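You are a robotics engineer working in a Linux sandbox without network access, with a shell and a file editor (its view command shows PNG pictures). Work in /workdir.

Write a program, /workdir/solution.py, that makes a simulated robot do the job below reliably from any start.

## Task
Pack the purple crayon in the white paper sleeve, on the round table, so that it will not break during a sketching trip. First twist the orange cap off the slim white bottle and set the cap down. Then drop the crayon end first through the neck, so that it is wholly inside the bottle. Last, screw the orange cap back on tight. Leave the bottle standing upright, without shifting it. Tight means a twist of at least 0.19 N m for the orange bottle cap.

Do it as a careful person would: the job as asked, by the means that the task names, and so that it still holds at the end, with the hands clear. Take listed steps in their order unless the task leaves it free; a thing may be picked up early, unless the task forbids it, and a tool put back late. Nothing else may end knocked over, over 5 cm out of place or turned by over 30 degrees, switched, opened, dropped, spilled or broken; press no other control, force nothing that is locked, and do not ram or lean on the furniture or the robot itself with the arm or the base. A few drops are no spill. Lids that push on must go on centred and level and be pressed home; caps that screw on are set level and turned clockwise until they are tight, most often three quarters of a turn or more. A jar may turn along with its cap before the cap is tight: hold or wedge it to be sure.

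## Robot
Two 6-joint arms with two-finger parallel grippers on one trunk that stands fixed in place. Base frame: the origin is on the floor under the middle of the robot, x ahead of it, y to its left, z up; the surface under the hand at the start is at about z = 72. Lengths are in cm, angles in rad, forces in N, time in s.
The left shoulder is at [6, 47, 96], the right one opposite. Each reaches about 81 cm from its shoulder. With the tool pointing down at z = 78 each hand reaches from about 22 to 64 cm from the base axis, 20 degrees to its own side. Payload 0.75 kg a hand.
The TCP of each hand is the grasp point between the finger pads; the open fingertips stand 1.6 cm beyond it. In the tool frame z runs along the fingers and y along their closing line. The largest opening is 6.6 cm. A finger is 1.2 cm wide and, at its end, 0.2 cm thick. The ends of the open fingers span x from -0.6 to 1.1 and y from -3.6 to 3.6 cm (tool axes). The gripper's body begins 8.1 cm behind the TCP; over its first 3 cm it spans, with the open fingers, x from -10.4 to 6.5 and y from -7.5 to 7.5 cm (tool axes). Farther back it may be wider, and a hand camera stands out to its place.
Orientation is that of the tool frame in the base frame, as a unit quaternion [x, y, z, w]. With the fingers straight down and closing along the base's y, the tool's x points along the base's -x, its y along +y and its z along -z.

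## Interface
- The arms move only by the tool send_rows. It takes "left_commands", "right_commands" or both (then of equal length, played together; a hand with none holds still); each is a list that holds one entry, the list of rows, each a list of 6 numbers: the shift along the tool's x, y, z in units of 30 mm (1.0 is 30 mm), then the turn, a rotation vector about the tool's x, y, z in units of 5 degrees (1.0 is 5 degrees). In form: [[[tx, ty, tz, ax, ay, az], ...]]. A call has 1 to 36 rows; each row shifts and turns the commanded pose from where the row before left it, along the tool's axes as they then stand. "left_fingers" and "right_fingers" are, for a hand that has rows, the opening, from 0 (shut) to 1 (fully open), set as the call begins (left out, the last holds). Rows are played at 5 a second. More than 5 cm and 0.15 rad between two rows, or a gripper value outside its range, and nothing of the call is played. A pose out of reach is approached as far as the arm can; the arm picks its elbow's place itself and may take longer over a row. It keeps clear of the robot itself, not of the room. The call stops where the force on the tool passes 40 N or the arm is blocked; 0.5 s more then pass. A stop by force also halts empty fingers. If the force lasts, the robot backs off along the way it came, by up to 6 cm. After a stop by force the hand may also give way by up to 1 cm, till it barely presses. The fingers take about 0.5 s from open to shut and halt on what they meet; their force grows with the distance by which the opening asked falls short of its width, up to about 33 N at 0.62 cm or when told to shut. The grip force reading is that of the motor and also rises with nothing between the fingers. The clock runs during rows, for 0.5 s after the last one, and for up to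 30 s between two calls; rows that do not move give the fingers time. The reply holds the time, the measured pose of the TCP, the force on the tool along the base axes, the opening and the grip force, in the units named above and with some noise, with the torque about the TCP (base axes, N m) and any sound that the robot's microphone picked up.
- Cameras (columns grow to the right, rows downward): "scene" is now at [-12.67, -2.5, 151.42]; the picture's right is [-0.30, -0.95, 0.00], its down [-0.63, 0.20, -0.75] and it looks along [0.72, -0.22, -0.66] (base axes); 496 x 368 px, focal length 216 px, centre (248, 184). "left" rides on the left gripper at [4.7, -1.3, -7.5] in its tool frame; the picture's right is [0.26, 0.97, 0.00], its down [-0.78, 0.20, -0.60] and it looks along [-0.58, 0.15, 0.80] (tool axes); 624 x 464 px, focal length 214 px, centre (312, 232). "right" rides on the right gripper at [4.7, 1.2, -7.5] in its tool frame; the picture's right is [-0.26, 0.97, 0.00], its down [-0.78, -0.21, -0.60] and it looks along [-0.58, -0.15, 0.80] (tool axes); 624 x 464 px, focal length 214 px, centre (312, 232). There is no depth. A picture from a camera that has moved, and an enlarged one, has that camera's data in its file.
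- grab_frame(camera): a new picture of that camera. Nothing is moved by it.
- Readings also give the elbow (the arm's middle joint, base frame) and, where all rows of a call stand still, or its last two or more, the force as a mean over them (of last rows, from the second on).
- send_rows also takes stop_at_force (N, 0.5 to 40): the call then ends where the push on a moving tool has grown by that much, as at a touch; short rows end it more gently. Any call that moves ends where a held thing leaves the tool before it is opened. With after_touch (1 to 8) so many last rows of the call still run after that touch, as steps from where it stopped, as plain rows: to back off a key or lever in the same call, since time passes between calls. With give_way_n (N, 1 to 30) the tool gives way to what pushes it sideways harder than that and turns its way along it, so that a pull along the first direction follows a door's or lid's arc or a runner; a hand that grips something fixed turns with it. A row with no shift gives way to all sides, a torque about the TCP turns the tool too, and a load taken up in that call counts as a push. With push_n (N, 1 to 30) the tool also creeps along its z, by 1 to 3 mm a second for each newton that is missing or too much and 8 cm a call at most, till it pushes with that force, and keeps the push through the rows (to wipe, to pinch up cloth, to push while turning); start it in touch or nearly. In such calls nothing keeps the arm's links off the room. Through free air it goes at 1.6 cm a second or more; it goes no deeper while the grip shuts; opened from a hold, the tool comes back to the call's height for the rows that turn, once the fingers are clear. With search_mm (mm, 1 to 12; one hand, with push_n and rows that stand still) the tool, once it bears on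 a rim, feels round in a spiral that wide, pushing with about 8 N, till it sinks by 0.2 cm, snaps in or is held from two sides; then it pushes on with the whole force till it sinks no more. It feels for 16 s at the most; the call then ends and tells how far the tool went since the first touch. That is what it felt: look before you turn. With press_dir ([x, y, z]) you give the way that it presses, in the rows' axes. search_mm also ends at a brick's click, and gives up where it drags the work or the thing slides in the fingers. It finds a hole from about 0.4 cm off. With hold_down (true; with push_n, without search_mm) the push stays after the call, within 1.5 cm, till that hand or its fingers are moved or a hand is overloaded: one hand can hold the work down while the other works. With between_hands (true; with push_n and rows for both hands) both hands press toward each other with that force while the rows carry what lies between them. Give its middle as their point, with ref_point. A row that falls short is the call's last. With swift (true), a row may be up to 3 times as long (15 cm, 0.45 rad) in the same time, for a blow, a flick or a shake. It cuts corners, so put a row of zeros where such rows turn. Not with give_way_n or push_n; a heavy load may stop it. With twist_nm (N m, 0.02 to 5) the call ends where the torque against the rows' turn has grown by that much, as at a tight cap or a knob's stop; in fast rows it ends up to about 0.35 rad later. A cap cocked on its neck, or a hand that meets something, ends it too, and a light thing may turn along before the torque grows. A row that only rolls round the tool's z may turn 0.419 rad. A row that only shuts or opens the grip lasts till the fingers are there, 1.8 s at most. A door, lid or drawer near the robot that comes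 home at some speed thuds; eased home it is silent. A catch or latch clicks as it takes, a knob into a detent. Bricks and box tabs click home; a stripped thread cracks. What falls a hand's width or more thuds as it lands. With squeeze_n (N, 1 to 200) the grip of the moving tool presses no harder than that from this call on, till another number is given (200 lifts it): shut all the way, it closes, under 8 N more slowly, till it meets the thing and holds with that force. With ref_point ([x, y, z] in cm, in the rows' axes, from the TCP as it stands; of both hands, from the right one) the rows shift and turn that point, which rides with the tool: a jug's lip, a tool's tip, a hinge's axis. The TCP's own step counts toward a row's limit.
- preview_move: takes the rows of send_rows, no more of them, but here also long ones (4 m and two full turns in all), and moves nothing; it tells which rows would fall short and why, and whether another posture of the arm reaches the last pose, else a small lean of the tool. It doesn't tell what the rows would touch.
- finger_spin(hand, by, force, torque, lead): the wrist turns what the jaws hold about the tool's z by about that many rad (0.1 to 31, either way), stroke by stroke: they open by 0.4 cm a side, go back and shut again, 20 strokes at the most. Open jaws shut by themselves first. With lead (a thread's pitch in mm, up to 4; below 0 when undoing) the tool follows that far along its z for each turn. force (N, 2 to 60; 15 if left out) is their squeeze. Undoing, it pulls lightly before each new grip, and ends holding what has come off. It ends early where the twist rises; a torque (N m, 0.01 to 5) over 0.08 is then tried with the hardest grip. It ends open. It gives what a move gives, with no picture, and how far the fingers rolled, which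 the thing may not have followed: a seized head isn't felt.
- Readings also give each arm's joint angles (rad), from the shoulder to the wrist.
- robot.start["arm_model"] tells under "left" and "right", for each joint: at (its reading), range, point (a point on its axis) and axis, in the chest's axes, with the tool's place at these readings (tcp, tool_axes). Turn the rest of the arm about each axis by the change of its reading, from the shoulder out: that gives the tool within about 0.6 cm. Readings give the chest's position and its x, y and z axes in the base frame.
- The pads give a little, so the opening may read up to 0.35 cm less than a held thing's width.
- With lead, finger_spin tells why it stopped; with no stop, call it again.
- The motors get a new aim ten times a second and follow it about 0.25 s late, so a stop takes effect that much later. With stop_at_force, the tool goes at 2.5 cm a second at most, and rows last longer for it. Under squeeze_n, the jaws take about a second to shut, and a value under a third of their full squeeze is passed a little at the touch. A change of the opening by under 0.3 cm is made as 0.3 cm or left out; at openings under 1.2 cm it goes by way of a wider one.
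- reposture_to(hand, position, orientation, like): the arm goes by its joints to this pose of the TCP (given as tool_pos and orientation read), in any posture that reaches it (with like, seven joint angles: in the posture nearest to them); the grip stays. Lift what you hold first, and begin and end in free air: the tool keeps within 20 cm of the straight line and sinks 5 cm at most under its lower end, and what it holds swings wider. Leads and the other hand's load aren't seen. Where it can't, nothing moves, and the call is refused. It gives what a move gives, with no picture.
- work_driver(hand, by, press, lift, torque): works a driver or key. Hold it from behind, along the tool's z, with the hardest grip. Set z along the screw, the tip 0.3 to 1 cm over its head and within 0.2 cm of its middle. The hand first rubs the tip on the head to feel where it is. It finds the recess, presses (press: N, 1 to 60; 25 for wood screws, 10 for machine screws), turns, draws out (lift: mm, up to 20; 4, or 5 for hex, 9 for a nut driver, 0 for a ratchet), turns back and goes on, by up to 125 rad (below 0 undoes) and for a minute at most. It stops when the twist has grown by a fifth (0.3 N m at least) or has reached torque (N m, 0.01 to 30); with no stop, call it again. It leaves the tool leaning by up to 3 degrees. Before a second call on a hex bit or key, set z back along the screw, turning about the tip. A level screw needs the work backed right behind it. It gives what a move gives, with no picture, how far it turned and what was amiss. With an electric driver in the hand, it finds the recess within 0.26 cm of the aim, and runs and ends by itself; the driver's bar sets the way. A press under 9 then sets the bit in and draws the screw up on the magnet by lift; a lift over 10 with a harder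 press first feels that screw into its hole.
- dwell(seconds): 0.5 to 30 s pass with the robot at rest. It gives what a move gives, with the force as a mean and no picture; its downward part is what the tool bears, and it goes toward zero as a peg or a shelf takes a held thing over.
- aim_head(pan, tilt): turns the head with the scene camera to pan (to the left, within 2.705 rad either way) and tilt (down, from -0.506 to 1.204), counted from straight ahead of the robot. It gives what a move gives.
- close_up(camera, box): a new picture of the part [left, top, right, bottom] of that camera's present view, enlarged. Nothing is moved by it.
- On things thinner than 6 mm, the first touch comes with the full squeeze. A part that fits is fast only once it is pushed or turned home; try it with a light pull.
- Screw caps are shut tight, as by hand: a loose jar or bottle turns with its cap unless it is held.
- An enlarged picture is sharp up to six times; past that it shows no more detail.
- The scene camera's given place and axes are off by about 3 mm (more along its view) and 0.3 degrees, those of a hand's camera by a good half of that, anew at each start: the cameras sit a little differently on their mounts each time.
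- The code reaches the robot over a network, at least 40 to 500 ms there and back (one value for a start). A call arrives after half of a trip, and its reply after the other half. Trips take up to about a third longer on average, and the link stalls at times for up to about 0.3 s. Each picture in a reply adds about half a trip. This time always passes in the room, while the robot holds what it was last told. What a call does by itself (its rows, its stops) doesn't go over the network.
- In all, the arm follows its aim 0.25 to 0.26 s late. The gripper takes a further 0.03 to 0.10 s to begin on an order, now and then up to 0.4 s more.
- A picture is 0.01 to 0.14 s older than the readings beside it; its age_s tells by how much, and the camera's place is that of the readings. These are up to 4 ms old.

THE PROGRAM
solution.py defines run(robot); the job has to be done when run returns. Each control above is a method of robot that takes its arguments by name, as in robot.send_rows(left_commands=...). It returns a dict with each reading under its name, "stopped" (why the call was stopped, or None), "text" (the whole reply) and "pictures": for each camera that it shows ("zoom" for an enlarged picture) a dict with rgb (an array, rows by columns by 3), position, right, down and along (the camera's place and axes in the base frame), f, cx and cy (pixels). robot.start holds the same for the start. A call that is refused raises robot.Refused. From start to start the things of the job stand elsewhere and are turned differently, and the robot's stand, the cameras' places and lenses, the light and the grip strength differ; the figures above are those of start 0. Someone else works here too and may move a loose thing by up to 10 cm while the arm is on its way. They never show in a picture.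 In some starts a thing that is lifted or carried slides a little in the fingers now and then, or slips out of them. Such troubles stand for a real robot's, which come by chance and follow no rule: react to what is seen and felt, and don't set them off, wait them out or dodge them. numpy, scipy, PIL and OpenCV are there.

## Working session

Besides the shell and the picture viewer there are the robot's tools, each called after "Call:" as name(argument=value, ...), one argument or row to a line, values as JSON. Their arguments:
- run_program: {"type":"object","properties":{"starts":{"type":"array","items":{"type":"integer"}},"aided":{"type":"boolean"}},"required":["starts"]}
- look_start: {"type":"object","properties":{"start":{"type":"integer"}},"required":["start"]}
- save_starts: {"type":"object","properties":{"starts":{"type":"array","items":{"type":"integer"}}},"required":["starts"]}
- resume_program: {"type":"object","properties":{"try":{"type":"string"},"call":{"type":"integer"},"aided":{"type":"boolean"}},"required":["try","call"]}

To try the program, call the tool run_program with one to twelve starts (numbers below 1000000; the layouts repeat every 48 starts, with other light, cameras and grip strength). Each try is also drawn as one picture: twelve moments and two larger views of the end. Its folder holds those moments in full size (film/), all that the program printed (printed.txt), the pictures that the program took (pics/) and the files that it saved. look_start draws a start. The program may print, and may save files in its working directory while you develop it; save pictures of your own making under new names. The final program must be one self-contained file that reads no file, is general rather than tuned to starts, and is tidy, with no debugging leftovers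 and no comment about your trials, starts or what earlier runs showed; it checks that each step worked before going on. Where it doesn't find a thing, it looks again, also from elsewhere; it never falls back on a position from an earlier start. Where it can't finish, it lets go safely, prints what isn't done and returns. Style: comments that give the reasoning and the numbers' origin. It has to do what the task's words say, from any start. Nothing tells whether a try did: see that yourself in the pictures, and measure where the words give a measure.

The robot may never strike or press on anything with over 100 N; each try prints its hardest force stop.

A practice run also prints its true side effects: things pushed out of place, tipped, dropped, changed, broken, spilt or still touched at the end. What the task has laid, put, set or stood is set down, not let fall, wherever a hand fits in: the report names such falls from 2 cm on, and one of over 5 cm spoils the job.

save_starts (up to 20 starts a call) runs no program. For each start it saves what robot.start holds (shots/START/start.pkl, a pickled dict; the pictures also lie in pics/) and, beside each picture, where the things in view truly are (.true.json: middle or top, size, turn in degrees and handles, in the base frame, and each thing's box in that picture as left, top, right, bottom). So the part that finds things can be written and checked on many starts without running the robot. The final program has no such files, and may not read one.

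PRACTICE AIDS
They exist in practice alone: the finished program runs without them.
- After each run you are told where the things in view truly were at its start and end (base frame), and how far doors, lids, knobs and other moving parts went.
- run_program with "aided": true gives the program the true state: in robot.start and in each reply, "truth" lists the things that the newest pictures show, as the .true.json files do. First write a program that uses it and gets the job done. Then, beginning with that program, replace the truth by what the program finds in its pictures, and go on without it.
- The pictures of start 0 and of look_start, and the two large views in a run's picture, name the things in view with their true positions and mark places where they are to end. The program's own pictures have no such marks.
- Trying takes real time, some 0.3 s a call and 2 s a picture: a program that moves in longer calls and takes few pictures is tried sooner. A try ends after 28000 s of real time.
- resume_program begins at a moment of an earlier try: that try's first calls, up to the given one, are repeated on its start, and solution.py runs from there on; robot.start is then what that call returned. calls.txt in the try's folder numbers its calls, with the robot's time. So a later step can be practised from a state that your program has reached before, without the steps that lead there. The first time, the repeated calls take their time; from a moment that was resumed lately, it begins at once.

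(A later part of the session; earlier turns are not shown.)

Call:
run_program(
  starts=[0,2,5,7,9,11],
  aided=true,
)

```text
start 0: the program crashed; ended at 178 s after 132 calls; force stops 0; side effects: crayon is still touched; picture: runs/024_start0/film.png
truly, at the start (base frame, cm): empty varnish bottle middle [54.2, -12.2, 79.5], turned -52.0 degrees; crayon middle [39.4, 1.5, 72.4], turned 23.0 degrees; orange bottle cap middle [54.2, -12.2, 86.6], turned -52.0 degrees; white bottle cap middle [30.0, -40.0, 73.1], turned -135.0 degrees
truly, at the end (base frame, cm): empty varnish bottle middle [49.4, -11.7, 79.5], turned -52.0 degrees; crayon middle [49.2, -11.6, 96.5], turned -43.0 degrees; orange bottle cap middle [39.0, -25.1, 73.2], turned 66.0 degrees; black round paintbrush middle [67.0, 8.5, 84.4], turned -153.0 degrees; capped round paintbrush middle [68.4, 10.0, 85.7], turned -147.0 degrees; narrow white paintbrush middle [62.2, 11.1, 79.2], turned -157.0 degrees; fine round paintbrush middle [67.3, 9.6, 83.2], turned -130.0 degrees; linseed oil bottle middle [72.8, -12.8, 79.1], turned -170.0 degrees; brown round paintbrush middle [67.7, 9.9, 82.8], turned -130.0 degrees; wide white paintbrush middle [65.2, 11.2, 79.3], turned -138.0 degrees; dark putty eraser middle [69.0, -2.8, 72.9]; orange round paintbrush middle [68.5, 12.0, 84.0], turned -142.0 degrees; white bottle cap middle [30.0, -40.0, 73.1], turned -135.0 degrees; red brush pot middle [63.2, 12.6, 77.0], turned -135.0 degrees; medium flat paintbrush middle [67.2, 14.9, 82.1], turned -99.0 degrees; small dark flat paintbrush middle [66.5, 16.0, 81.7], turned -114.0 degrees
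truly, parts that move: charcoal box tray slides from 0 (shut) to 82 (open) mm: 0 at the start, 0 to 0 on the way, 0 at the end
Traceback (most recent call last):
  File "solution.py", line 1412, in run
    try: _run(robot)
         ~~~~^^^^^^^
  File "solution.py", line 1355, in run
    while left and attempt(left[0][0]):
                   ~~~~~~~^^^^^^^^^^^^
  File "solution.py", line 1345, in attempt
    step()
    ~~~~^^
  File "solution.py", line 1304, in pack
    self.watch(watcher, arm)
    ~~~~~~~~~~^^^^^^^^^^^^^^
  File "solution.py", line 1267, in watch
    ends = locate_held(view, ends, place, axes[:, 1], lambda view, points:
  File "solution.py", line 317, in locate_held
    best = np.argmax(stripes(view, CRAYON, bases, axes) - 0.01 * change)
                     ~~~~~~~^^^^^^^^^^^^^^^^^^^^^^^^^^^
  File "solution.py", line 260, in stripes
    half = [np.minimum(view.sample(view.pixel(middle), image), view.sample(view.pixel(middle + 0.5 * k * out), image))
                       ~~~~~~~~~~~^^^^^^^^^^^^^^^^^^^^^^^^^^^
  File "solution.py", line 96, in sample
    out = cv2.remap(image, uv.reshape(-1, uv.shape[-2], 2), None, cv2.INTER_LINEAR,
cv2.error: OpenCV(4.12.0) /io/opencv/modules/imgproc/src/imgwarp.cpp:1713: error: (-215:Assertion failed) dst.cols < SHRT_MAX && dst.rows < SHRT_MAX && src.cols < SHRT_MAX && src.rows < SHRT_MAX in function 'remap'

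start 2: the program crashed; ended at 184 s after 134 calls; force stops 0; side effects: crayon is still touched; picture: runs/024_start2/film.png
truly, at the start (base frame, cm): empty varnish bottle middle [41.4, -22.6, 79.5], turned 176.0 degrees; crayon middle [36.6, 10.5, 72.4], turned 81.0 degrees; orange bottle cap middle [41.4, -22.6, 86.6], turned 176.0 degrees; white bottle cap middle [30.0, -40.0, 73.1], turned -135.0 degrees; water tub middle [39.8, -59.0, 78.2], turned -153.0 degrees; narrow white paintbrush middle [62.2, 11.1, 79.2], turned -157.0 degrees; paint tube middle [54.6, -48.5, 72.7], turned 130.0 degrees; black round paintbrush middle [67.0, 8.5, 84.4], turned -153.0 degrees
truly, at the end (base frame, cm): empty varnish bottle middle [38.6, -18.5, 79.5], turned -175.0 degrees; crayon middle [38.2, -18.4, 96.8], turned -91.0 degrees; white bottle cap middle [30.0, -40.0, 73.1], turned -135.0 degrees; orange bottle cap middle [47.8, -32.0, 73.2], turned -80.0 degrees; water tub middle [39.8, -59.0, 78.2], turned -153.0 degrees; linseed oil bottle middle [72.8, -12.8, 79.1], turned -170.0 degrees; narrow white paintbrush middle [62.2, 11.1, 79.2], turned -157.0 degrees; black round paintbrush middle [67.0, 8.5, 84.4], turned -153.0 degrees; tube cap middle [58.2, -45.5, 73.1], turned 130.0 degrees; paint tube middle [54.6, -48.5, 72.7], turned 130.0 degrees; dark putty eraser middle [69.0, -2.8, 72.9]; fine round paintbrush middle [67.3, 9.6, 83.2], turned -130.0 degrees; capped round paintbrush middle [68.4, 10.0, 85.7], turned -147.0 degrees; paint tube middle [65.3, -38.9, 72.7], turned 131.0 degrees; wide white paintbrush middle [65.2, 11.2, 79.3], turned -138.0 degrees; brown round paintbrush middle [67.7, 9.9, 82.8], turned -130.0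 degrees
truly, parts that move: charcoal box tray slides from 0 (shut) to 82 (open) mm: 0 at the start, 0 to 0 on the way, 0 at the end
Traceback (most recent call last):
  File "solution.py", line 1412, in run
    try: _run(robot)
         ~~~~^^^^^^^
  File "solution.py", line 1355, in run
    while left and attempt(left[0][0]):
                   ~~~~~~~^^^^^^^^^^^^
  File "solution.py", line 1345, in attempt
    step()
    ~~~~^^
  File "solution.py", line 1304, in pack
    self.watch(watcher, arm)
    ~~~~~~~~~~^^^^^^^^^^^^^^
  File "solution.py", line 1267, in watch
    ends = locate_held(view, ends, place, axes[:, 1], lambda view, points:
  File "solution.py", line 317, in locate_held
    best = np.argmax(stripes(view, CRAYON, bases, axes) - 0.01 * change)
                     ~~~~~~~^^^^^^^^^^^^^^^^^^^^^^^^^^^
  File "solution.py", line 260, in stripes
    half = [np.minimum(view.sample(view.pixel(middle), image), view.sample(view.pixel(middle + 0.5 * k * out), image))
                       ~~~~~~~~~~~^^^^^^^^^^^^^^^^^^^^^^^^^^^
  File "solution.py", line 96, in sample
    out = cv2.remap(image, uv.reshape(-1, uv.shape[-2], 2), None, cv2.INTER_LINEAR,
cv2.error: OpenCV(4.12.0) /io/opencv/modules/imgproc/src/imgwarp.cpp:1713: error: (-215:Assertion failed) dst.cols < SHRT_MAX && dst.rows < SHRT_MAX && src.cols < SHRT_MAX && src.rows < SHRT_MAX in function 'remap'

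start 5: the program crashed; ended at 150 s after 116 calls; force stops 0; side effects: crayon is still touched; picture: runs/024_start5/film.png
truly, at the start (base frame, cm): empty varnish bottle middle [36.3, -7.4, 79.5], turned 33.0 degrees; crayon middle [49.4, 8.6, 72.4], turned -103.0 degrees; orange bottle cap middle [36.3, -7.4, 86.6], turned 33.0 degrees; white bottle cap middle [30.0, -40.0, 73.1], turned -135.0 degrees; narrow white paintbrush middle [62.2, 11.1, 79.2], turned -157.0 degrees; wide orange flat paintbrush middle [65.4, 18.1, 83.9], turned -107.0 degrees
truly, at the end (base frame, cm): empty varnish bottle middle [36.3, -7.6, 79.5], turned 32.0 degrees; crayon middle [36.0, -7.8, 96.3], turned -53.0 degrees; orange bottle cap middle [47.1, -19.0, 73.2], turned 137.0 degrees; white bottle cap middle [30.0, -40.0, 73.1], turned -135.0 degrees; narrow white paintbrush middle [62.2, 11.1, 79.2], turned -157.0 degrees; black round paintbrush middle [67.0, 8.5, 84.4], turned -153.0 degrees; wide white paintbrush middle [65.2, 11.2, 79.3], turned -138.0 degrees; fine round paintbrush middle [67.3, 9.6, 83.2], turned -130.0 degrees; capped round paintbrush middle [68.4, 10.0, 85.7], turned -147.0 degrees; brown round paintbrush middle [67.7, 9.9, 82.8], turned -130.0 degrees; red brush pot middle [63.2, 12.6, 77.0], turned -135.0 degrees; orange round paintbrush middle [68.5, 12.0, 84.0], turned -142.0 degrees; medium flat paintbrush middle [67.2, 14.9, 82.1], turned -99.0 degrees; wide orange flat paintbrush middle [65.4, 18.1, 83.9], turned -107.0 degrees; small dark flat paintbrush middle [66.5, 16.0, 81.7], turned -114.0 degrees; dark flat paintbrush middle [66.9, 16.8, 83.5], turned -115.0 degrees
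Traceback (most recent call last):
  File "solution.py", line 1412, in run
    try: _run(robot)
         ~~~~^^^^^^^
  File "solution.py", line 1355, in run
    while left and attempt(left[0][0]):
                   ~~~~~~~^^^^^^^^^^^^
  File "solution.py", line 1345, in attempt
    step()
    ~~~~^^
  File "solution.py", line 1304, in pack
    self.watch(watcher, arm)
    ~~~~~~~~~~^^^^^^^^^^^^^^
  File "solution.py", line 1267, in watch
    ends = locate_held(view, ends, place, axes[:, 1], lambda view, points:
  File "solution.py", line 317, in locate_held
    best = np.argmax(stripes(view, CRAYON, bases, axes) - 0.01 * change)
                     ~~~~~~~^^^^^^^^^^^^^^^^^^^^^^^^^^^
  File "solution.py", line 260, in stripes
    half = [np.minimum(view.sample(view.pixel(middle), image), view.sample(view.pixel(middle + 0.5 * k * out), image))
                       ~~~~~~~~~~~^^^^^^^^^^^^^^^^^^^^^^^^^^^
  File "solution.py", line 96, in sample
    out = cv2.remap(image, uv.reshape(-1, uv.shape[-2], 2), None, cv2.INTER_LINEAR,
cv2.error: OpenCV(4.12.0) /io/opencv/modules/imgproc/src/imgwarp.cpp:1713: error: (-215:Assertion failed) dst.cols < SHRT_MAX && dst.rows < SHRT_MAX && src.cols < SHRT_MAX && src.rows < SHRT_MAX in function 'remap'

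start 7: the program crashed; ended at 175 s after 137 calls; force stops 0; side effects: crayon is still touched; picture: runs/024_start7/film.png
truly, at the start (base frame, cm): empty varnish bottle middle [53.1, -13.8, 79.5], turned -75.0 degrees; crayon middle [42.0, -12.4, 72.4], turned -130.0 degrees; orange bottle cap middle [53.1, -13.8, 86.6], turned -75.0 degrees; white bottle cap middle [26.4, -43.6, 73.1], turned -135.0 degrees; narrow white paintbrush middle [58.6, 7.6, 79.2], turned -157.0 degrees; black round paintbrush middle [63.5, 4.9, 84.4], turned -153.0 degrees; capped round paintbrush middle [64.9, 6.4, 85.7], turned -147.0 degrees; wide orange flat paintbrush middle [61.9, 14.6, 83.9], turned -107.0 degrees; wide white paintbrush middle [61.6, 7.6, 79.3], turned -138.0 degrees; fine round paintbrush middle [63.8, 6.0, 83.2], turned -130.0 degrees; brown round paintbrush middle [64.2, 6.4, 82.8], turned -130.0 degrees; dark flat paintbrush middle [63.4, 13.2, 83.5], turned -115.0 degrees; small dark flat paintbrush middle [62.9, 12.4, 81.7], turned -114.0 degrees; orange round paintbrush middle [65.0, 8.5, 84.0], turned -142.0 degrees; medium flat paintbrush middle [63.7, 11.4, 82.1], turned -99.0 degrees; red brush pot middle [59.7, 9.0, 77.0], turned -135.0 degrees
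truly, at the end (base frame, cm): empty varnish bottle middle [42.2, -4.6, 79.5], turned -57.0 degrees; crayon middle [42.1, -4.6, 95.9], turned -174.0 degrees; narrow white paintbrush middle [58.6, 7.6, 79.2], turned -157.0 degrees; black round paintbrush middle [63.5, 4.9, 84.4], turned -153.0 degrees; capped round paintbrush middle [64.9, 6.4, 85.7], turned -147.0 degrees; fine round paintbrush middle [63.8, 6.0, 83.2], turned -130.0 degrees; wide white paintbrush middle [61.6, 7.6, 79.3], turned -138.0 degrees; brown round paintbrush middle [64.2, 6.4, 82.8], turned -130.0 degrees; orange round paintbrush middle [65.0, 8.5, 84.0], turned -142.0 degrees; red brush pot middle [59.7, 9.0, 77.0], turned -135.0 degrees; medium flat paintbrush middle [63.7, 11.4, 82.1], turned -99.0 degrees; wide orange flat paintbrush middle [61.9, 14.6, 83.9], turned -107.0 degrees; dark flat paintbrush middle [63.4, 13.2, 83.5], turned -115.0 degrees; small dark flat paintbrush middle [62.9, 12.4, 81.7], turned -114.0 degrees; orange bottle cap middle [54.4, -25.6, 73.2], turned 35.0 degrees; dark putty eraser middle [65.4, -6.4, 72.9]
truly, parts that move: charcoal box tray slides from 0 (shut) to 82 (open) mm: 0 at the start, 0 to 0 on the way, 0 at the end
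Traceback (most recent call last):
  File "solution.py", line 1412, in run
    try: _run(robot)
         ~~~~^^^^^^^
  File "solution.py", line 1355, in run
    while left and attempt(left[0][0]):
                   ~~~~~~~^^^^^^^^^^^^
  File "solution.py", line 1345, in attempt
    step()
    ~~~~^^
  File "solution.py", line 1304, in pack
    self.watch(watcher, arm)
    ~~~~~~~~~~^^^^^^^^^^^^^^
  File "solution.py", line 1267, in watch
    ends = locate_held(view, ends, place, axes[:, 1], lambda view, points:
  File "solution.py", line 317, in locate_held
    best = np.argmax(stripes(view, CRAYON, bases, axes) - 0.01 * change)
                     ~~~~~~~^^^^^^^^^^^^^^^^^^^^^^^^^^^
  File "solution.py", line 260, in stripes
    half = [np.minimum(view.sample(view.pixel(middle), image), view.sample(view.pixel(middle + 0.5 * k * out), image))
                       ~~~~~~~~~~~^^^^^^^^^^^^^^^^^^^^^^^^^^^
  File "solution.py", line 96, in sample
    out = cv2.remap(image, uv.reshape(-1, uv.shape[-2], 2), None, cv2.INTER_LINEAR,
cv2.error: OpenCV(4.12.0) /io/opencv/modules/imgproc/src/imgwarp.cpp:1713: error: (-215:Assertion failed) dst.cols < SHRT_MAX && dst.rows < SHRT_MAX && src.cols < SHRT_MAX && src.rows < SHRT_MAX in function 'remap'

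start 9: the program crashed; ended at 176 s after 130 calls; force stops 0; side effects: crayon is still touched; picture: runs/024_start9/film.png
truly, at the start (base frame, cm): empty varnish bottle middle [39.0, -15.7, 79.5], turned 86.0 degrees; crayon middle [31.5, 7.2, 72.4], turned -150.0 degrees; orange bottle cap middle [39.0, -15.7, 86.6], turned 86.0 degrees; narrow white paintbrush middle [62.2, 11.1, 79.2], turned -157.0 degrees; black round paintbrush middle [67.0, 8.5, 84.4], turned -153.0 degrees; capped round paintbrush middle [68.4, 10.0, 85.7], turned -147.0 degrees
truly, at the end (base frame, cm): empty varnish bottle middle [39.0, -15.7, 79.5], turned 95.0 degrees; crayon middle [38.8, -16.0, 96.3], turned 169.0 degrees; orange bottle cap middle [45.2, -29.4, 73.2], turned -165.0 degrees; white bottle cap middle [30.0, -40.0, 73.1], turned -135.0 degrees; narrow white paintbrush middle [62.2, 11.1, 79.2], turned -157.0 degrees; black round paintbrush middle [67.0, 8.5, 84.4], turned -153.0 degrees; linseed oil bottle middle [72.8, -12.8, 79.1], turned -170.0 degrees; fine round paintbrush middle [67.3, 9.6, 83.2], turned -130.0 degrees; capped round paintbrush middle [68.4, 10.0, 85.7], turned -147.0 degrees; wide white paintbrush middle [65.2, 11.2, 79.3], turned -138.0 degrees; dark putty eraser middle [69.0, -2.8, 72.9]; brown round paintbrush middle [67.7, 9.9, 82.8], turned -130.0 degrees; water tub middle [39.7, -59.0, 78.2], turned -153.0 degrees; red brush pot middle [63.2, 12.6, 77.0], turned -135.0 degrees; orange round paintbrush middle [68.5, 12.0, 84.0], turned -142.0 degrees; tube cap middle [58.2, -45.5, 73.1], turned 130.0 degrees
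Traceback (most recent call last):
  File "solution.py", line 1412, in run
    try: _run(robot)
         ~~~~^^^^^^^
  File "solution.py", line 1355, in run
    while left and attempt(left[0][0]):
                   ~~~~~~~^^^^^^^^^^^^
  File "solution.py", line 1345, in attempt
    step()
    ~~~~^^
  File "solution.py", line 1304, in pack
    self.watch(watcher, arm)
    ~~~~~~~~~~^^^^^^^^^^^^^^
  File "solution.py", line 1267, in watch
    ends = locate_held(view, ends, place, axes[:, 1], lambda view, points:
  File "solution.py", line 317, in locate_held
    best = np.argmax(stripes(view, CRAYON, bases, axes) - 0.01 * change)
                     ~~~~~~~^^^^^^^^^^^^^^^^^^^^^^^^^^^
  File "solution.py", line 260, in stripes
    half = [np.minimum(view.sample(view.pixel(middle), image), view.sample(view.pixel(middle + 0.5 * k * out), image))
                       ~~~~~~~~~~~^^^^^^^^^^^^^^^^^^^^^^^^^^^
  File "solution.py", line 96, in sample
    out = cv2.remap(image, uv.reshape(-1, uv.shape[-2], 2), None, cv2.INTER_LINEAR,
cv2.error: OpenCV(4.12.0) /io/opencv/modules/imgproc/src/imgwarp.cpp:1713: error: (-215:Assertion failed) dst.cols < SHRT_MAX && dst.rows < SHRT_MAX && src.cols < SHRT_MAX && src.rows < SHRT_MAX in function 'remap'

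start 11: the program crashed; ended at 159 s after 119 calls; force stops 0; side effects: crayon is still touched; picture: runs/024_start11/film.png
truly, at the start (base frame, cm): empty varnish bottle middle [42.6, -4.4, 79.5], turned -156.0 degrees; crayon middle [41.4, 9.0, 72.4], turned -36.0 degrees; orange bottle cap middle [42.6, -4.4, 86.6], turned -156.0 degrees; narrow white paintbrush middle [62.2, 11.1, 79.2], turned -157.0 degrees; wide orange flat paintbrush middle [65.4, 18.1, 83.9], turned -107.0 degrees; white bottle cap middle [30.0, -40.0, 73.1], turned -135.0 degrees; dark flat paintbrush middle [66.9, 16.8, 83.5], turned -115.0 degrees; black round paintbrush middle [67.0, 8.5, 84.4], turned -153.0 degrees; capped round paintbrush middle [68.4, 10.0, 85.7], turned -147.0 degrees; wide white paintbrush middle [65.2, 11.2, 79.3], turned -138.0 degrees; small dark flat paintbrush middle [66.5, 16.0, 81.7], turned -114.0 degrees; fine round paintbrush middle [67.3, 9.6, 83.2], turned -130.0 degrees; medium flat paintbrush middle [67.2, 14.9, 82.1], turned -99.0 degrees; brown round paintbrush middle [67.7, 9.9, 82.8], turned -130.0 degrees; orange round paintbrush middle [68.5, 12.0, 84.0], turned -142.0 degrees; red brush pot middle [63.2, 12.6, 77.0], turned -135.0 degrees
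truly, at the end (base frame, cm): empty varnish bottle middle [42.4, -4.5, 79.5], turned -159.0 degrees; crayon middle [42.4, -4.5, 96.4], turned -82.0 degrees; orange bottle cap middle [49.1, -18.9, 73.2], turned -54.0 degrees; narrow white paintbrush middle [62.2, 11.1, 79.2], turned -157.0 degrees; black round paintbrush middle [67.0, 8.5, 84.4], turned -153.0 degrees; capped round paintbrush middle [68.4, 10.0, 85.7], turned -147.0 degrees; fine round paintbrush middle [67.3, 9.6, 83.2], turned -130.0 degrees; wide white paintbrush middle [65.2, 11.2, 79.3], turned -138.0 degrees; brown round paintbrush middle [67.7, 9.9, 82.8], turned -130.0 degrees; orange round paintbrush middle [68.5, 12.0, 84.0], turned -142.0 degrees; red brush pot middle [63.2, 12.6, 77.0], turned -135.0 degrees; medium flat paintbrush middle [67.2, 14.9, 82.1], turned -99.0 degrees; wide orange flat paintbrush middle [65.4, 18.1, 83.9], turned -107.0 degrees; small dark flat paintbrush middle [66.5, 16.0, 81.7], turned -114.0 degrees; dark flat paintbrush middle [66.9, 16.8, 83.5], turned -115.0 degrees; white bottle cap middle [30.0, -40.0, 73.1], turned -135.0 degrees
Traceback (most recent call last):
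  File "solution.py", line 1412, in run
    try: _run(robot)
         ~~~~^^^^^^^
  File "solution.py", line 1355, in run
    while left and attempt(left[0][0]):
                   ~~~~~~~^^^^^^^^^^^^
  File "solution.py", line 1345, in attempt
    step()
    ~~~~^^
  File "solution.py", line 1304, in pack
    self.watch(watcher, arm)
    ~~~~~~~~~~^^^^^^^^^^^^^^
  File "solution.py", line 1267, in watch
    ends = locate_held(view, ends, place, axes[:, 1], lambda view, points:
  File "solution.py", line 317, in locate_held
    best = np.argmax(stripes(view, CRAYON, bases, axes) - 0.01 * change)
                     ~~~~~~~^^^^^^^^^^^^^^^^^^^^^^^^^^^
  File "solution.py", line 260, in stripes
    half = [np.minimum(view.sample(view.pixel(middle), image), view.sample(view.pixel(middle + 0.5 * k * out), image))
                       ~~~~~~~~~~~^^^^^^^^^^^^^^^^^^^^^^^^^^^
  File "solution.py", line 96, in sample
    out = cv2.remap(image, uv.reshape(-1, uv.shape[-2], 2), None, cv2.INTER_LINEAR,
cv2.error: OpenCV(4.12.0) /io/opencv/modules/imgproc/src/imgwarp.cpp:1713: error: (-215:Assertion failed) dst.cols < SHRT_MAX && dst.rows < SHRT_MAX && src.cols < SHRT_MAX && src.rows < SHRT_MAX in function 'remap'
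```

```bash
cd /workdir && ls && wc -l src/* dev/*.py && cat src/a_head.py src/b_vision.py
```

```text
__pycache__
dev
lay.py
m.png
m_010_start17.png
m_010_start19.png
mk.sh
mont.py
old
pics
runs
shots
solution.py
src
start0
    56 src/a_head.py
   284 src/b_vision.py
   331 src/c_arm.py
    59 src/d_room.py
   632 src/e_job.py
    22 dev/an1.py
     5 dev/an10.py
    21 dev/an11.py
    17 dev/an12.py
    10 dev/an13.py
    22 dev/an14.py
    26 dev/an15.py
    16 dev/an16.py
    53 dev/an17.py
    12 dev/an18.py
    25 dev/an19.py
    12 dev/an2.py
    20 dev/an3.py
    10 dev/an4.py
    13 dev/an5.py
    33 dev/an6.py
    25 dev/an7.py
    22 dev/an8.py
    19 dev/an9.py
    53 dev/base.py
    24 dev/e1.py
    33 dev/e10.py
    16 dev/e11.py
    10 dev/e12.py
    12 dev/e13.py
    19 dev/e14.py
    16 dev/e15.py
    26 dev/e2.py
    36 dev/e3.py
    23 dev/e4.py
    24 dev/e5.py
    28 dev/e6.py
    24 dev/e7.py
    23 dev/e8.py
    14 dev/e9.py
     8 dev/edges.py
     6 dev/full.py
    45 dev/harness.py
    30 dev/kin.py
     9 dev/show.py
    28 dev/vis.py
  2252 total
from collections import namedtuple
from itertools import product

import cv2
import numpy as np
from scipy.optimize import least_squares
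from scipy.spatial.distance import cdist
from scipy.spatial.transform import Rotation

norm = np.linalg.norm
UP = np.array([0.0, 0.0, 1.0])
TABLE = 72.0
OPEN = 6.6

BODY = np.array([(0, 1.35), (0.15, 1.5), (12.2, 1.5), (13.2, 1.1)])
NECK = np.array([(13.2, 1.1), (15.0, 1.1)])
CAP = np.array([(0, 1.55), (2.3, 1.55), (2.4, 1.45)])
CAP_SEAT, RIM = 13.4, 15.0
BUTT = np.array([(0, 0.4), (0.5, 0.4)])
SLEEVE = np.array([(0.5, 0.425), (7.45, 0.425)])
POINT = np.array([(7.45, 0.4), (7.8, 0.4), (9.2, 0.16)])
CRAYON_LENGTH, CRAYON_RADIUS = 9.2, 0.42


def unit(v):
    return np.asarray(v, float) / norm(v)


def turn(rotvec):
    return cv2.Rodrigues(np.asarray(rotvec, float))[0]


def rotvec(matrix):
    return Rotation.from_matrix(matrix).as_rotvec()


def frame(z, x):
    """Axes (as columns) with z as given and x as near to the given one as can be."""
    z = unit(z)
    x = unit(x - z * np.dot(x, z))
    return np.column_stack([x, np.cross(z, x), z])


def square_to(axis):
    """Two unit vectors square to the axis and to each other."""
    return frame(axis, np.eye(3)[np.argmin(np.abs(axis))]).T[:2]


def bend(a, b):
    """The smallest rotation that takes direction a to direction b."""
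    cross = np.cross(unit(a), unit(b))
    return turn(cross / max(norm(cross), 1e-9) * np.arctan2(norm(cross), unit(a) @ unit(b)))


def angle(a, b):
    return np.degrees(np.arccos(np.clip(unit(a) @ unit(b), -1, 1)))


Seen = namedtuple("Seen", "base axis share doubt dbg")


class View:
    """A picture with its pinhole camera."""

    def __init__(self, picture):
        self.rgb = np.asarray(picture["rgb"], np.float32)
        self.eye = np.asarray(picture["position"], float)
        self.axes = np.array([picture["right"], picture["down"], picture["along"]], float)
        self.f = picture["f"]
        self.centre = np.array([picture["cx"], picture["cy"]]) - 0.5   # pixel centres are whole numbers
        self.size = np.array(self.rgb.shape[1::-1])

    def pixel(self, points):
        local = (np.asarray(points) - self.eye) @ self.axes.T
        return self.centre + self.f * local[..., :2] / np.maximum(local[..., 2:], 0.5)

    def ray(self, uv):
        flat = (np.asarray(uv) - self.centre) / self.f
        return np.concatenate([flat, np.ones_like(flat[..., :1])], -1) @ self.axes

    def meet(self, points, place, normal=UP):
        """Where the lines of sight through these points meet the plane through that place."""
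        sight = points - self.eye
        return self.eye + sight * ((place - self.eye) @ normal / (sight @ normal))[..., None]

    def scale(self, point):
        """Pixels per cm at that point."""
        return self.f / max((point - self.eye) @ self.axes[2], 0.5)

    def holds(self, uv, margin=0):
        return np.all((uv >= margin) & (uv <= self.size - 1 - margin), -1)

    def sample(self, uv, image=None):
        image = self.rgb if image is None else image
        uv = np.asarray(uv, np.float32)
        out = cv2.remap(image, uv.reshape(-1, uv.shape[-2], 2), None, cv2.INTER_LINEAR,
                        borderMode=cv2.BORDER_REPLICATE)
        return out.reshape(uv.shape[:-1] + image.shape[2:])


def pale(rgb):
    r, g, b = np.moveaxis(rgb, -1, 0)
    return np.minimum((r + 8) / (0.6 * g + 0.4 * b + 8), 1.1)


def orange(rgb):
    r, g, b = np.moveaxis(rgb, -1, 0)
    return np.clip((np.minimum(r, 2.0 * g) - b) / (r + 25), 0, 0.7)


def purple(rgb):
    r, g, b = np.moveaxis(rgb, -1, 0)
    return np.clip(np.minimum(r - 0.9 * g, b - np.maximum(g, 0.6 * r)) / (g + 30), -0.1, 0.3)


CAPPED = [(CAP + [CAP_SEAT, 0], orange), (BODY, pale)]
UNCAPPED = [(BODY, pale), (NECK, pale)]
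LOOSE_CAP = [(CAP, orange)]
CRAYON = [(POINT, purple), (SLEEVE, pale), (BUTT, purple)]


def rings(base, axis, profile, count=72):
    phi = np.arange(count) * 2 * np.pi / count
    circle = np.column_stack([np.cos(phi), np.sin(phi)]) @ square_to(axis)
    return np.vstack([base + s * axis + r * circle for s, r in profile])


def outline(view, base, axis, parts, gap=5.0):
    """Points on the visible outline: places, outward normals in the picture, part numbers."""
    found = []
    for number, (profile, _) in enumerate(parts):
        points = rings(base, axis, profile)
        hull = cv2.convexHull(view.pixel(points).astype(np.float32), returnPoints=False)[:, 0]
        points = points[np.append(hull, hull[0])]
        uv = view.pixel(points)
        side = np.diff(uv, axis=0)
        length = np.maximum(norm(side, axis=1), 1e-6)
        ends = np.append(0, np.cumsum(length))
        at = np.arange(0, ends[-1], max(gap, ends[-1] / 400))
        i = np.searchsorted(ends, at, side="right") - 1
        share = (at - ends[i]) / length[i]
        depth = np.maximum((points - view.eye) @ view.axes[2], 0.5)
        share = share * depth[i] / (share * depth[i] + (1 - share) * depth[i + 1])
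        place = points[i] + share[:, None] * (points[i + 1] - points[i])
        normal = np.column_stack([side[i, 1], -side[i, 0]]) / length[i, None]
        seen = view.holds(view.pixel(place), 4)
        # a point is hidden where its line of sight passes through another part
        sight = place[:, None] + np.linspace(0, 1, 150)[:, None] * (view.eye - place)[:, None] - base
        height = sight @ axis
        radius = norm(sight - height[..., None] * axis, axis=-1)
        for other, (shape, _) in enumerate(parts):
            if other != number:
                seen &= ~np.any(radius < np.interp(height, *shape.T, left=-1, right=-1) + 0.04, 1)
        found.append((place[seen], normal[seen], np.full(seen.sum(), number)))
    return [np.concatenate(column) for column in zip(*found)]


def find_edges(view, uv, normal, look, reach):
    """How far out along each normal the thing's colour ends, and how clear that edge is."""
    steps = np.arange(-int(reach) - 5, int(reach) + 6)
    tangent = normal[:, ::-1] * [-1, 1]
    strip = np.mean([view.sample(uv[:, None] + steps[:, None] * normal[:, None] + k * tangent[:, None])
                     for k in (-1.5, -0.5, 0.5, 1.5)], 0)
    inner = (strip[:, 2:-8] + strip[:, 3:-7]) / 2
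    outer = (strip[:, 7:-3] + strip[:, 8:-2]) / 2
    contrast = look(inner) - look(outer)
    slope = norm(strip[:, 6:-4] - strip[:, 4:-6], axis=-1)
    rows = np.arange(len(uv))
    score = np.maximum(contrast, 0) * np.sqrt(slope)
    best = np.argmax(score * (1 - 0.3 * (steps[5:-5] / max(reach, 1)) ** 2), 1)
    # to a fraction of a pixel: the middle of the step from the inner to the outer colour
    change = (inner - outer)[rows, best]
    near = strip[rows[:, None], best[:, None] + np.arange(2, 9)]
    fall = np.maximum(-np.diff(np.einsum("nkc,nc->nk", near, change), axis=1), 0) ** 2 + 1e-9
    offset = steps[5:-5][best] + fall @ np.arange(-2.5, 3) / fall.sum(1)
    return offset, contrast[rows, best], inner[rows, best]


def fit(view, base, axis, parts, reach=0.6, free=(2.0, 2.0, 0.1), hidden=None):
    """Refine the pose of a turned shape on its outline."""
    base0, axis0 = base, axis
    reach = reach * view.scale(base + axis * np.mean([p[:, 0].mean() for p, _ in parts]))
    for reach in np.maximum(reach * np.array([1, 0.7, 0.4, 0.2, 0.1, 0.05]), 3):
        place, normal, part = outline(view, base, axis, parts)
        if hidden is not None:
            keep = ~hidden(view, place)
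            place, normal, part = place[keep], normal[keep], part[keep]
        if len(place) < 10:
            return None
        uv = view.pixel(place)
        offset, weight = np.zeros((2, len(place)))
        for number, (_, look) in enumerate(parts):
            mine = part == number
            if mine.any():
                offset[mine], contrast, colour = find_edges(view, uv[mine], normal[mine], look, reach)
                bright = colour[:, 0] > 0.4 * np.median(colour[:, 0])
                weight[mine] = np.clip((contrast - 0.03) / 0.12, 0, 1) * bright
        across = square_to(axis)
        moves = [np.broadcast_to(e, place.shape) for e in np.eye(3)]
        moves += [np.outer((place - base) @ axis, e) - np.outer((place - base) @ e, axis) for e in across]
        jac = np.column_stack([np.sum((view.pixel(place + 1e-3 * m) - uv) * normal, 1) / 1e-3 for m in moves])
        prior = np.diag(1 / np.square([free[0], free[0], free[1], free[2], free[2]]))
        back = np.append(base0 - base, across @ (axis0 - axis))
        step = np.zeros(5)
        for width in np.geomspace(reach, max(reach / 6, 0.7), 8):
            w = weight / (1 + ((offset - jac @ step) / width) ** 2) ** 2
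            info = jac.T @ (w[:, None] * jac) / 4 + prior
            step = np.linalg.solve(info, jac.T @ (w * offset) / 4 + prior @ back)
        base, axis = base + step[:3], unit(axis + step[3:] @ across)
    good = (weight > 0.3) & (np.abs(offset - jac @ step) < 1.5)
    share = np.array([good[part == k].mean() if np.any(part == k) else 0 for k in range(len(parts))])
    return Seen(base, axis, share, np.linalg.inv(info), (uv, normal, offset, weight, good, place, part))


def snap(view, base, axis, parts, swing=0.14, twist=0.1, hidden=None):
    """Coarse search: the turn of the camera that lays the outline on the clearest edges."""
    place, normal, part = outline(view, base, axis, parts)
    if hidden is not None:
        keep = ~hidden(view, place)
        place, normal, part = place[keep], normal[keep], part[keep]
    if len(place) < 10:
        return base, axis
    thin = slice(None, None, len(place) // 120 + 1)
    place, normal, part = place[thin], normal[thin], part[thin]
    middle = place.mean(0)
    blur = max(1.5, 0.2 * min(p[:, 1].max() for p, _ in parts) * view.scale(middle))
    slopes = []
    for _, look in parts:
        smooth = cv2.GaussianBlur(look(view.rgb).astype(np.float32), (0, 0), blur)
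        slopes.append(np.dstack(np.gradient(smooth)[::-1]) * blur * 2.5)
    along = unit(middle - view.eye)
    grid = np.arange(-swing, swing + 1e-6, max(blur / view.f, swing / 25))
    pairs = np.stack(np.meshgrid(grid, grid), -1).reshape(-1, 2)
    best = (-np.inf, None)
    for roll in np.linspace(-twist, twist, 7):
        turns = Rotation.from_rotvec(pairs @ square_to(along) + roll * along).as_matrix()
        uv = view.pixel(view.eye + np.einsum("kij,nj->kni", turns, place - view.eye))
        score = np.zeros(len(turns))
        for number, slope in enumerate(slopes):
            mine = part == number
            if mine.any():
                edge = -np.sum(view.sample(uv[:, mine], slope) * normal[mine], -1)
                score += np.sum(np.clip(edge, -0.05, 0.2) * view.holds(uv[:, mine]), 1)
        score *= 1 - 0.1 * np.sum(pairs ** 2, 1) / swing ** 2
        if score.max() > best[0]:
            best = score.max(), turns[score.argmax()]
    return view.eye + best[1] @ (base - view.eye), best[1] @ axis


def stripes(view, parts, bases, axes):
    """For many poses at once: how much more each part has its colour than what lies beside it."""
    side = np.cross(axes, bases - view.eye)
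    side /= norm(side, axis=1, keepdims=True)
    scores = []
    for profile, look in parts:
        image = look(view.rgb).astype(np.float32)
        s = np.linspace(profile[0, 0] + 0.1, profile[-1, 0] - 0.1, 7)
        middle = bases[:, None] + s[:, None] * axes[:, None]
        out = np.interp(s, *profile.T)[:, None] * side[:, None]
        half = [np.minimum(view.sample(view.pixel(middle), image), view.sample(view.pixel(middle + 0.5 * k * out), image))
                - view.sample(view.pixel(middle + k * (1.2 * out + 0.35 * side[:, None])), image) for k in (-1, 1)]
        scores.append(np.clip(np.minimum(*half), -0.1, 0.3).mean(1))
    return np.mean(scores, 0)


def search(view, parts, middle, radius, count):
    """The likeliest poses of a thing that stands or lies on the table between those corners."""
    lying = parts is CRAYON
    grid = middle[:2] + np.mgrid[-radius:radius:0.25, -radius:radius:0.25].reshape(2, -1).T
    found = []
    for profile, look in [part for part in parts if part[1] is parts[0][1]]:
        along = profile[:, 0].mean()
        seeds = np.insert(grid, 2, TABLE + (CRAYON_RADIUS if lying else along), axis=1)
        uv = view.pixel(seeds)
        seeds, uv = seeds[view.holds(uv)], uv[view.holds(uv)].round().astype(int)
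        strength = look(view.rgb[uv[:, 1], uv[:, 0]])
        seeds = seeds[strength > (0.8 if look is pale else 0.12)]
        yaws = np.radians(np.arange(0, 360, 3))
        for axis in np.column_stack([np.cos(yaws), np.sin(yaws), 0 * yaws]) if lying else [UP]:
            found.append(np.hstack([seeds - along * axis, np.broadcast_to(axis, seeds.shape)]))
    poses = np.vstack(found)
    if not len(poses):
        return []
    score = np.concatenate([stripes(view, parts, chunk[:, :3], chunk[:, 3:])
                            for chunk in np.array_split(poses, len(poses) // 30000 + 1)])
    best = []
    while len(best) < count and score.max() > 0.05:
        pose = poses[score.argmax()]
        best.append((pose[:3], pose[3:]))
        score[norm(poses[:, :3] - pose[:3], axis=1) < 3] = 0
    return best


def locate(view, parts, middle, radius, rise=0.01, hidden=None):
    """The thing's pose on the table near that place, or None where no outline there bears it out."""
    lying = parts is CRAYON
    fits = [fit(view, base, axis, parts, 0.4 if lying else 1.2, (1.5, rise, 0.1 if lying else 0.03), hidden)
            for base, axis in search(view, parts, middle, radius, 2)]
    seen = max(filter(None, fits), key=lambda seen: seen.share.mean(), default=None)
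    print('    locate', len(parts), seen and (seen.base.round(2), seen.share.round(2)))  # dbg
    if seen is None or seen.share.mean() < 0.6 or seen.share[0] < 0.35:
        return None
    if lying:
        butt, tip = view.meet(seen.base + np.outer([0, CRAYON_LENGTH], seen.axis), seen.base)
        seen = seen._replace(base=butt, axis=unit(tip - butt))
    return seen


def locate_held(view, ends, place, across, hidden):
    """The crayon's ends, seen from the side; it may have slid or swivelled in the plane between the pads."""
    axis = unit(ends[1] - ends[0])
    slide, lift, swivel = np.mgrid[-3:3.1:0.15, -1.2:1.3:0.12, -0.6:0.61:0.03].reshape(3, -1, 1)
    spins = Rotation.from_rotvec(swivel * across)
    bases = place + spins.apply(ends[0] - place + slide * axis + lift * np.cross(axis, across))
    axes = spins.apply(axis)
    change = norm(np.hstack([slide, 2 * lift, 5 * swivel]), axis=1)
    best = np.argmax(stripes(view, CRAYON, bases, axes) - 0.01 * change)
    seen = fit(view, bases[best], axes[best], CRAYON, 0.25, (0.3, 0.3, 0.05), hidden)
    print('    held', np.hstack([slide, lift, swivel])[best].round(2), seen and seen.share.round(2))  # dbg
    if seen is None or seen.share[::2].max() < 0.5 or seen.share.sum() < 1.0:
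        return None
    return view.meet(seen.base + np.outer([0, CRAYON_LENGTH], seen.axis), place, across)


def crayon_inside(view, foot):
    """Whether a look down the neck shows the crayon's upper end: a faint circle in the dark."""
    top = foot + (CRAYON_LENGTH - 0.5) * UP
    shade = cv2.GaussianBlur(np.log(view.rgb.mean(2) + 8), (0, 0), 1.5)
    slope = np.dstack(np.gradient(shade)[::-1])
    grid = np.mgrid[-1.2:1.2:0.025, -1.2:1.2:0.025, 0:1].reshape(3, -1).T
    middles = view.pixel(top + grid[norm(grid, axis=1) < 1.2])
    phi = np.arange(48) * np.pi / 24
    outward = np.column_stack([np.cos(phi), np.sin(phi)])
    scores = []
    for radius in np.arange(0.36, 0.44, 0.02) * view.scale(top):
        edge = view.sample(middles[:, None] + radius * outward, slope)
        across, along = np.sum(edge * outward, -1), np.sum(edge * outward[:, ::-1] * [-1, 1], -1)
        scores.append(np.mean((np.abs(across) > 3 * np.abs(along)) & (np.abs(across) > 0.015), 1).max())
    print('    inside', np.round(scores, 2))  # dbg
    return max(scores) > 0.6
```

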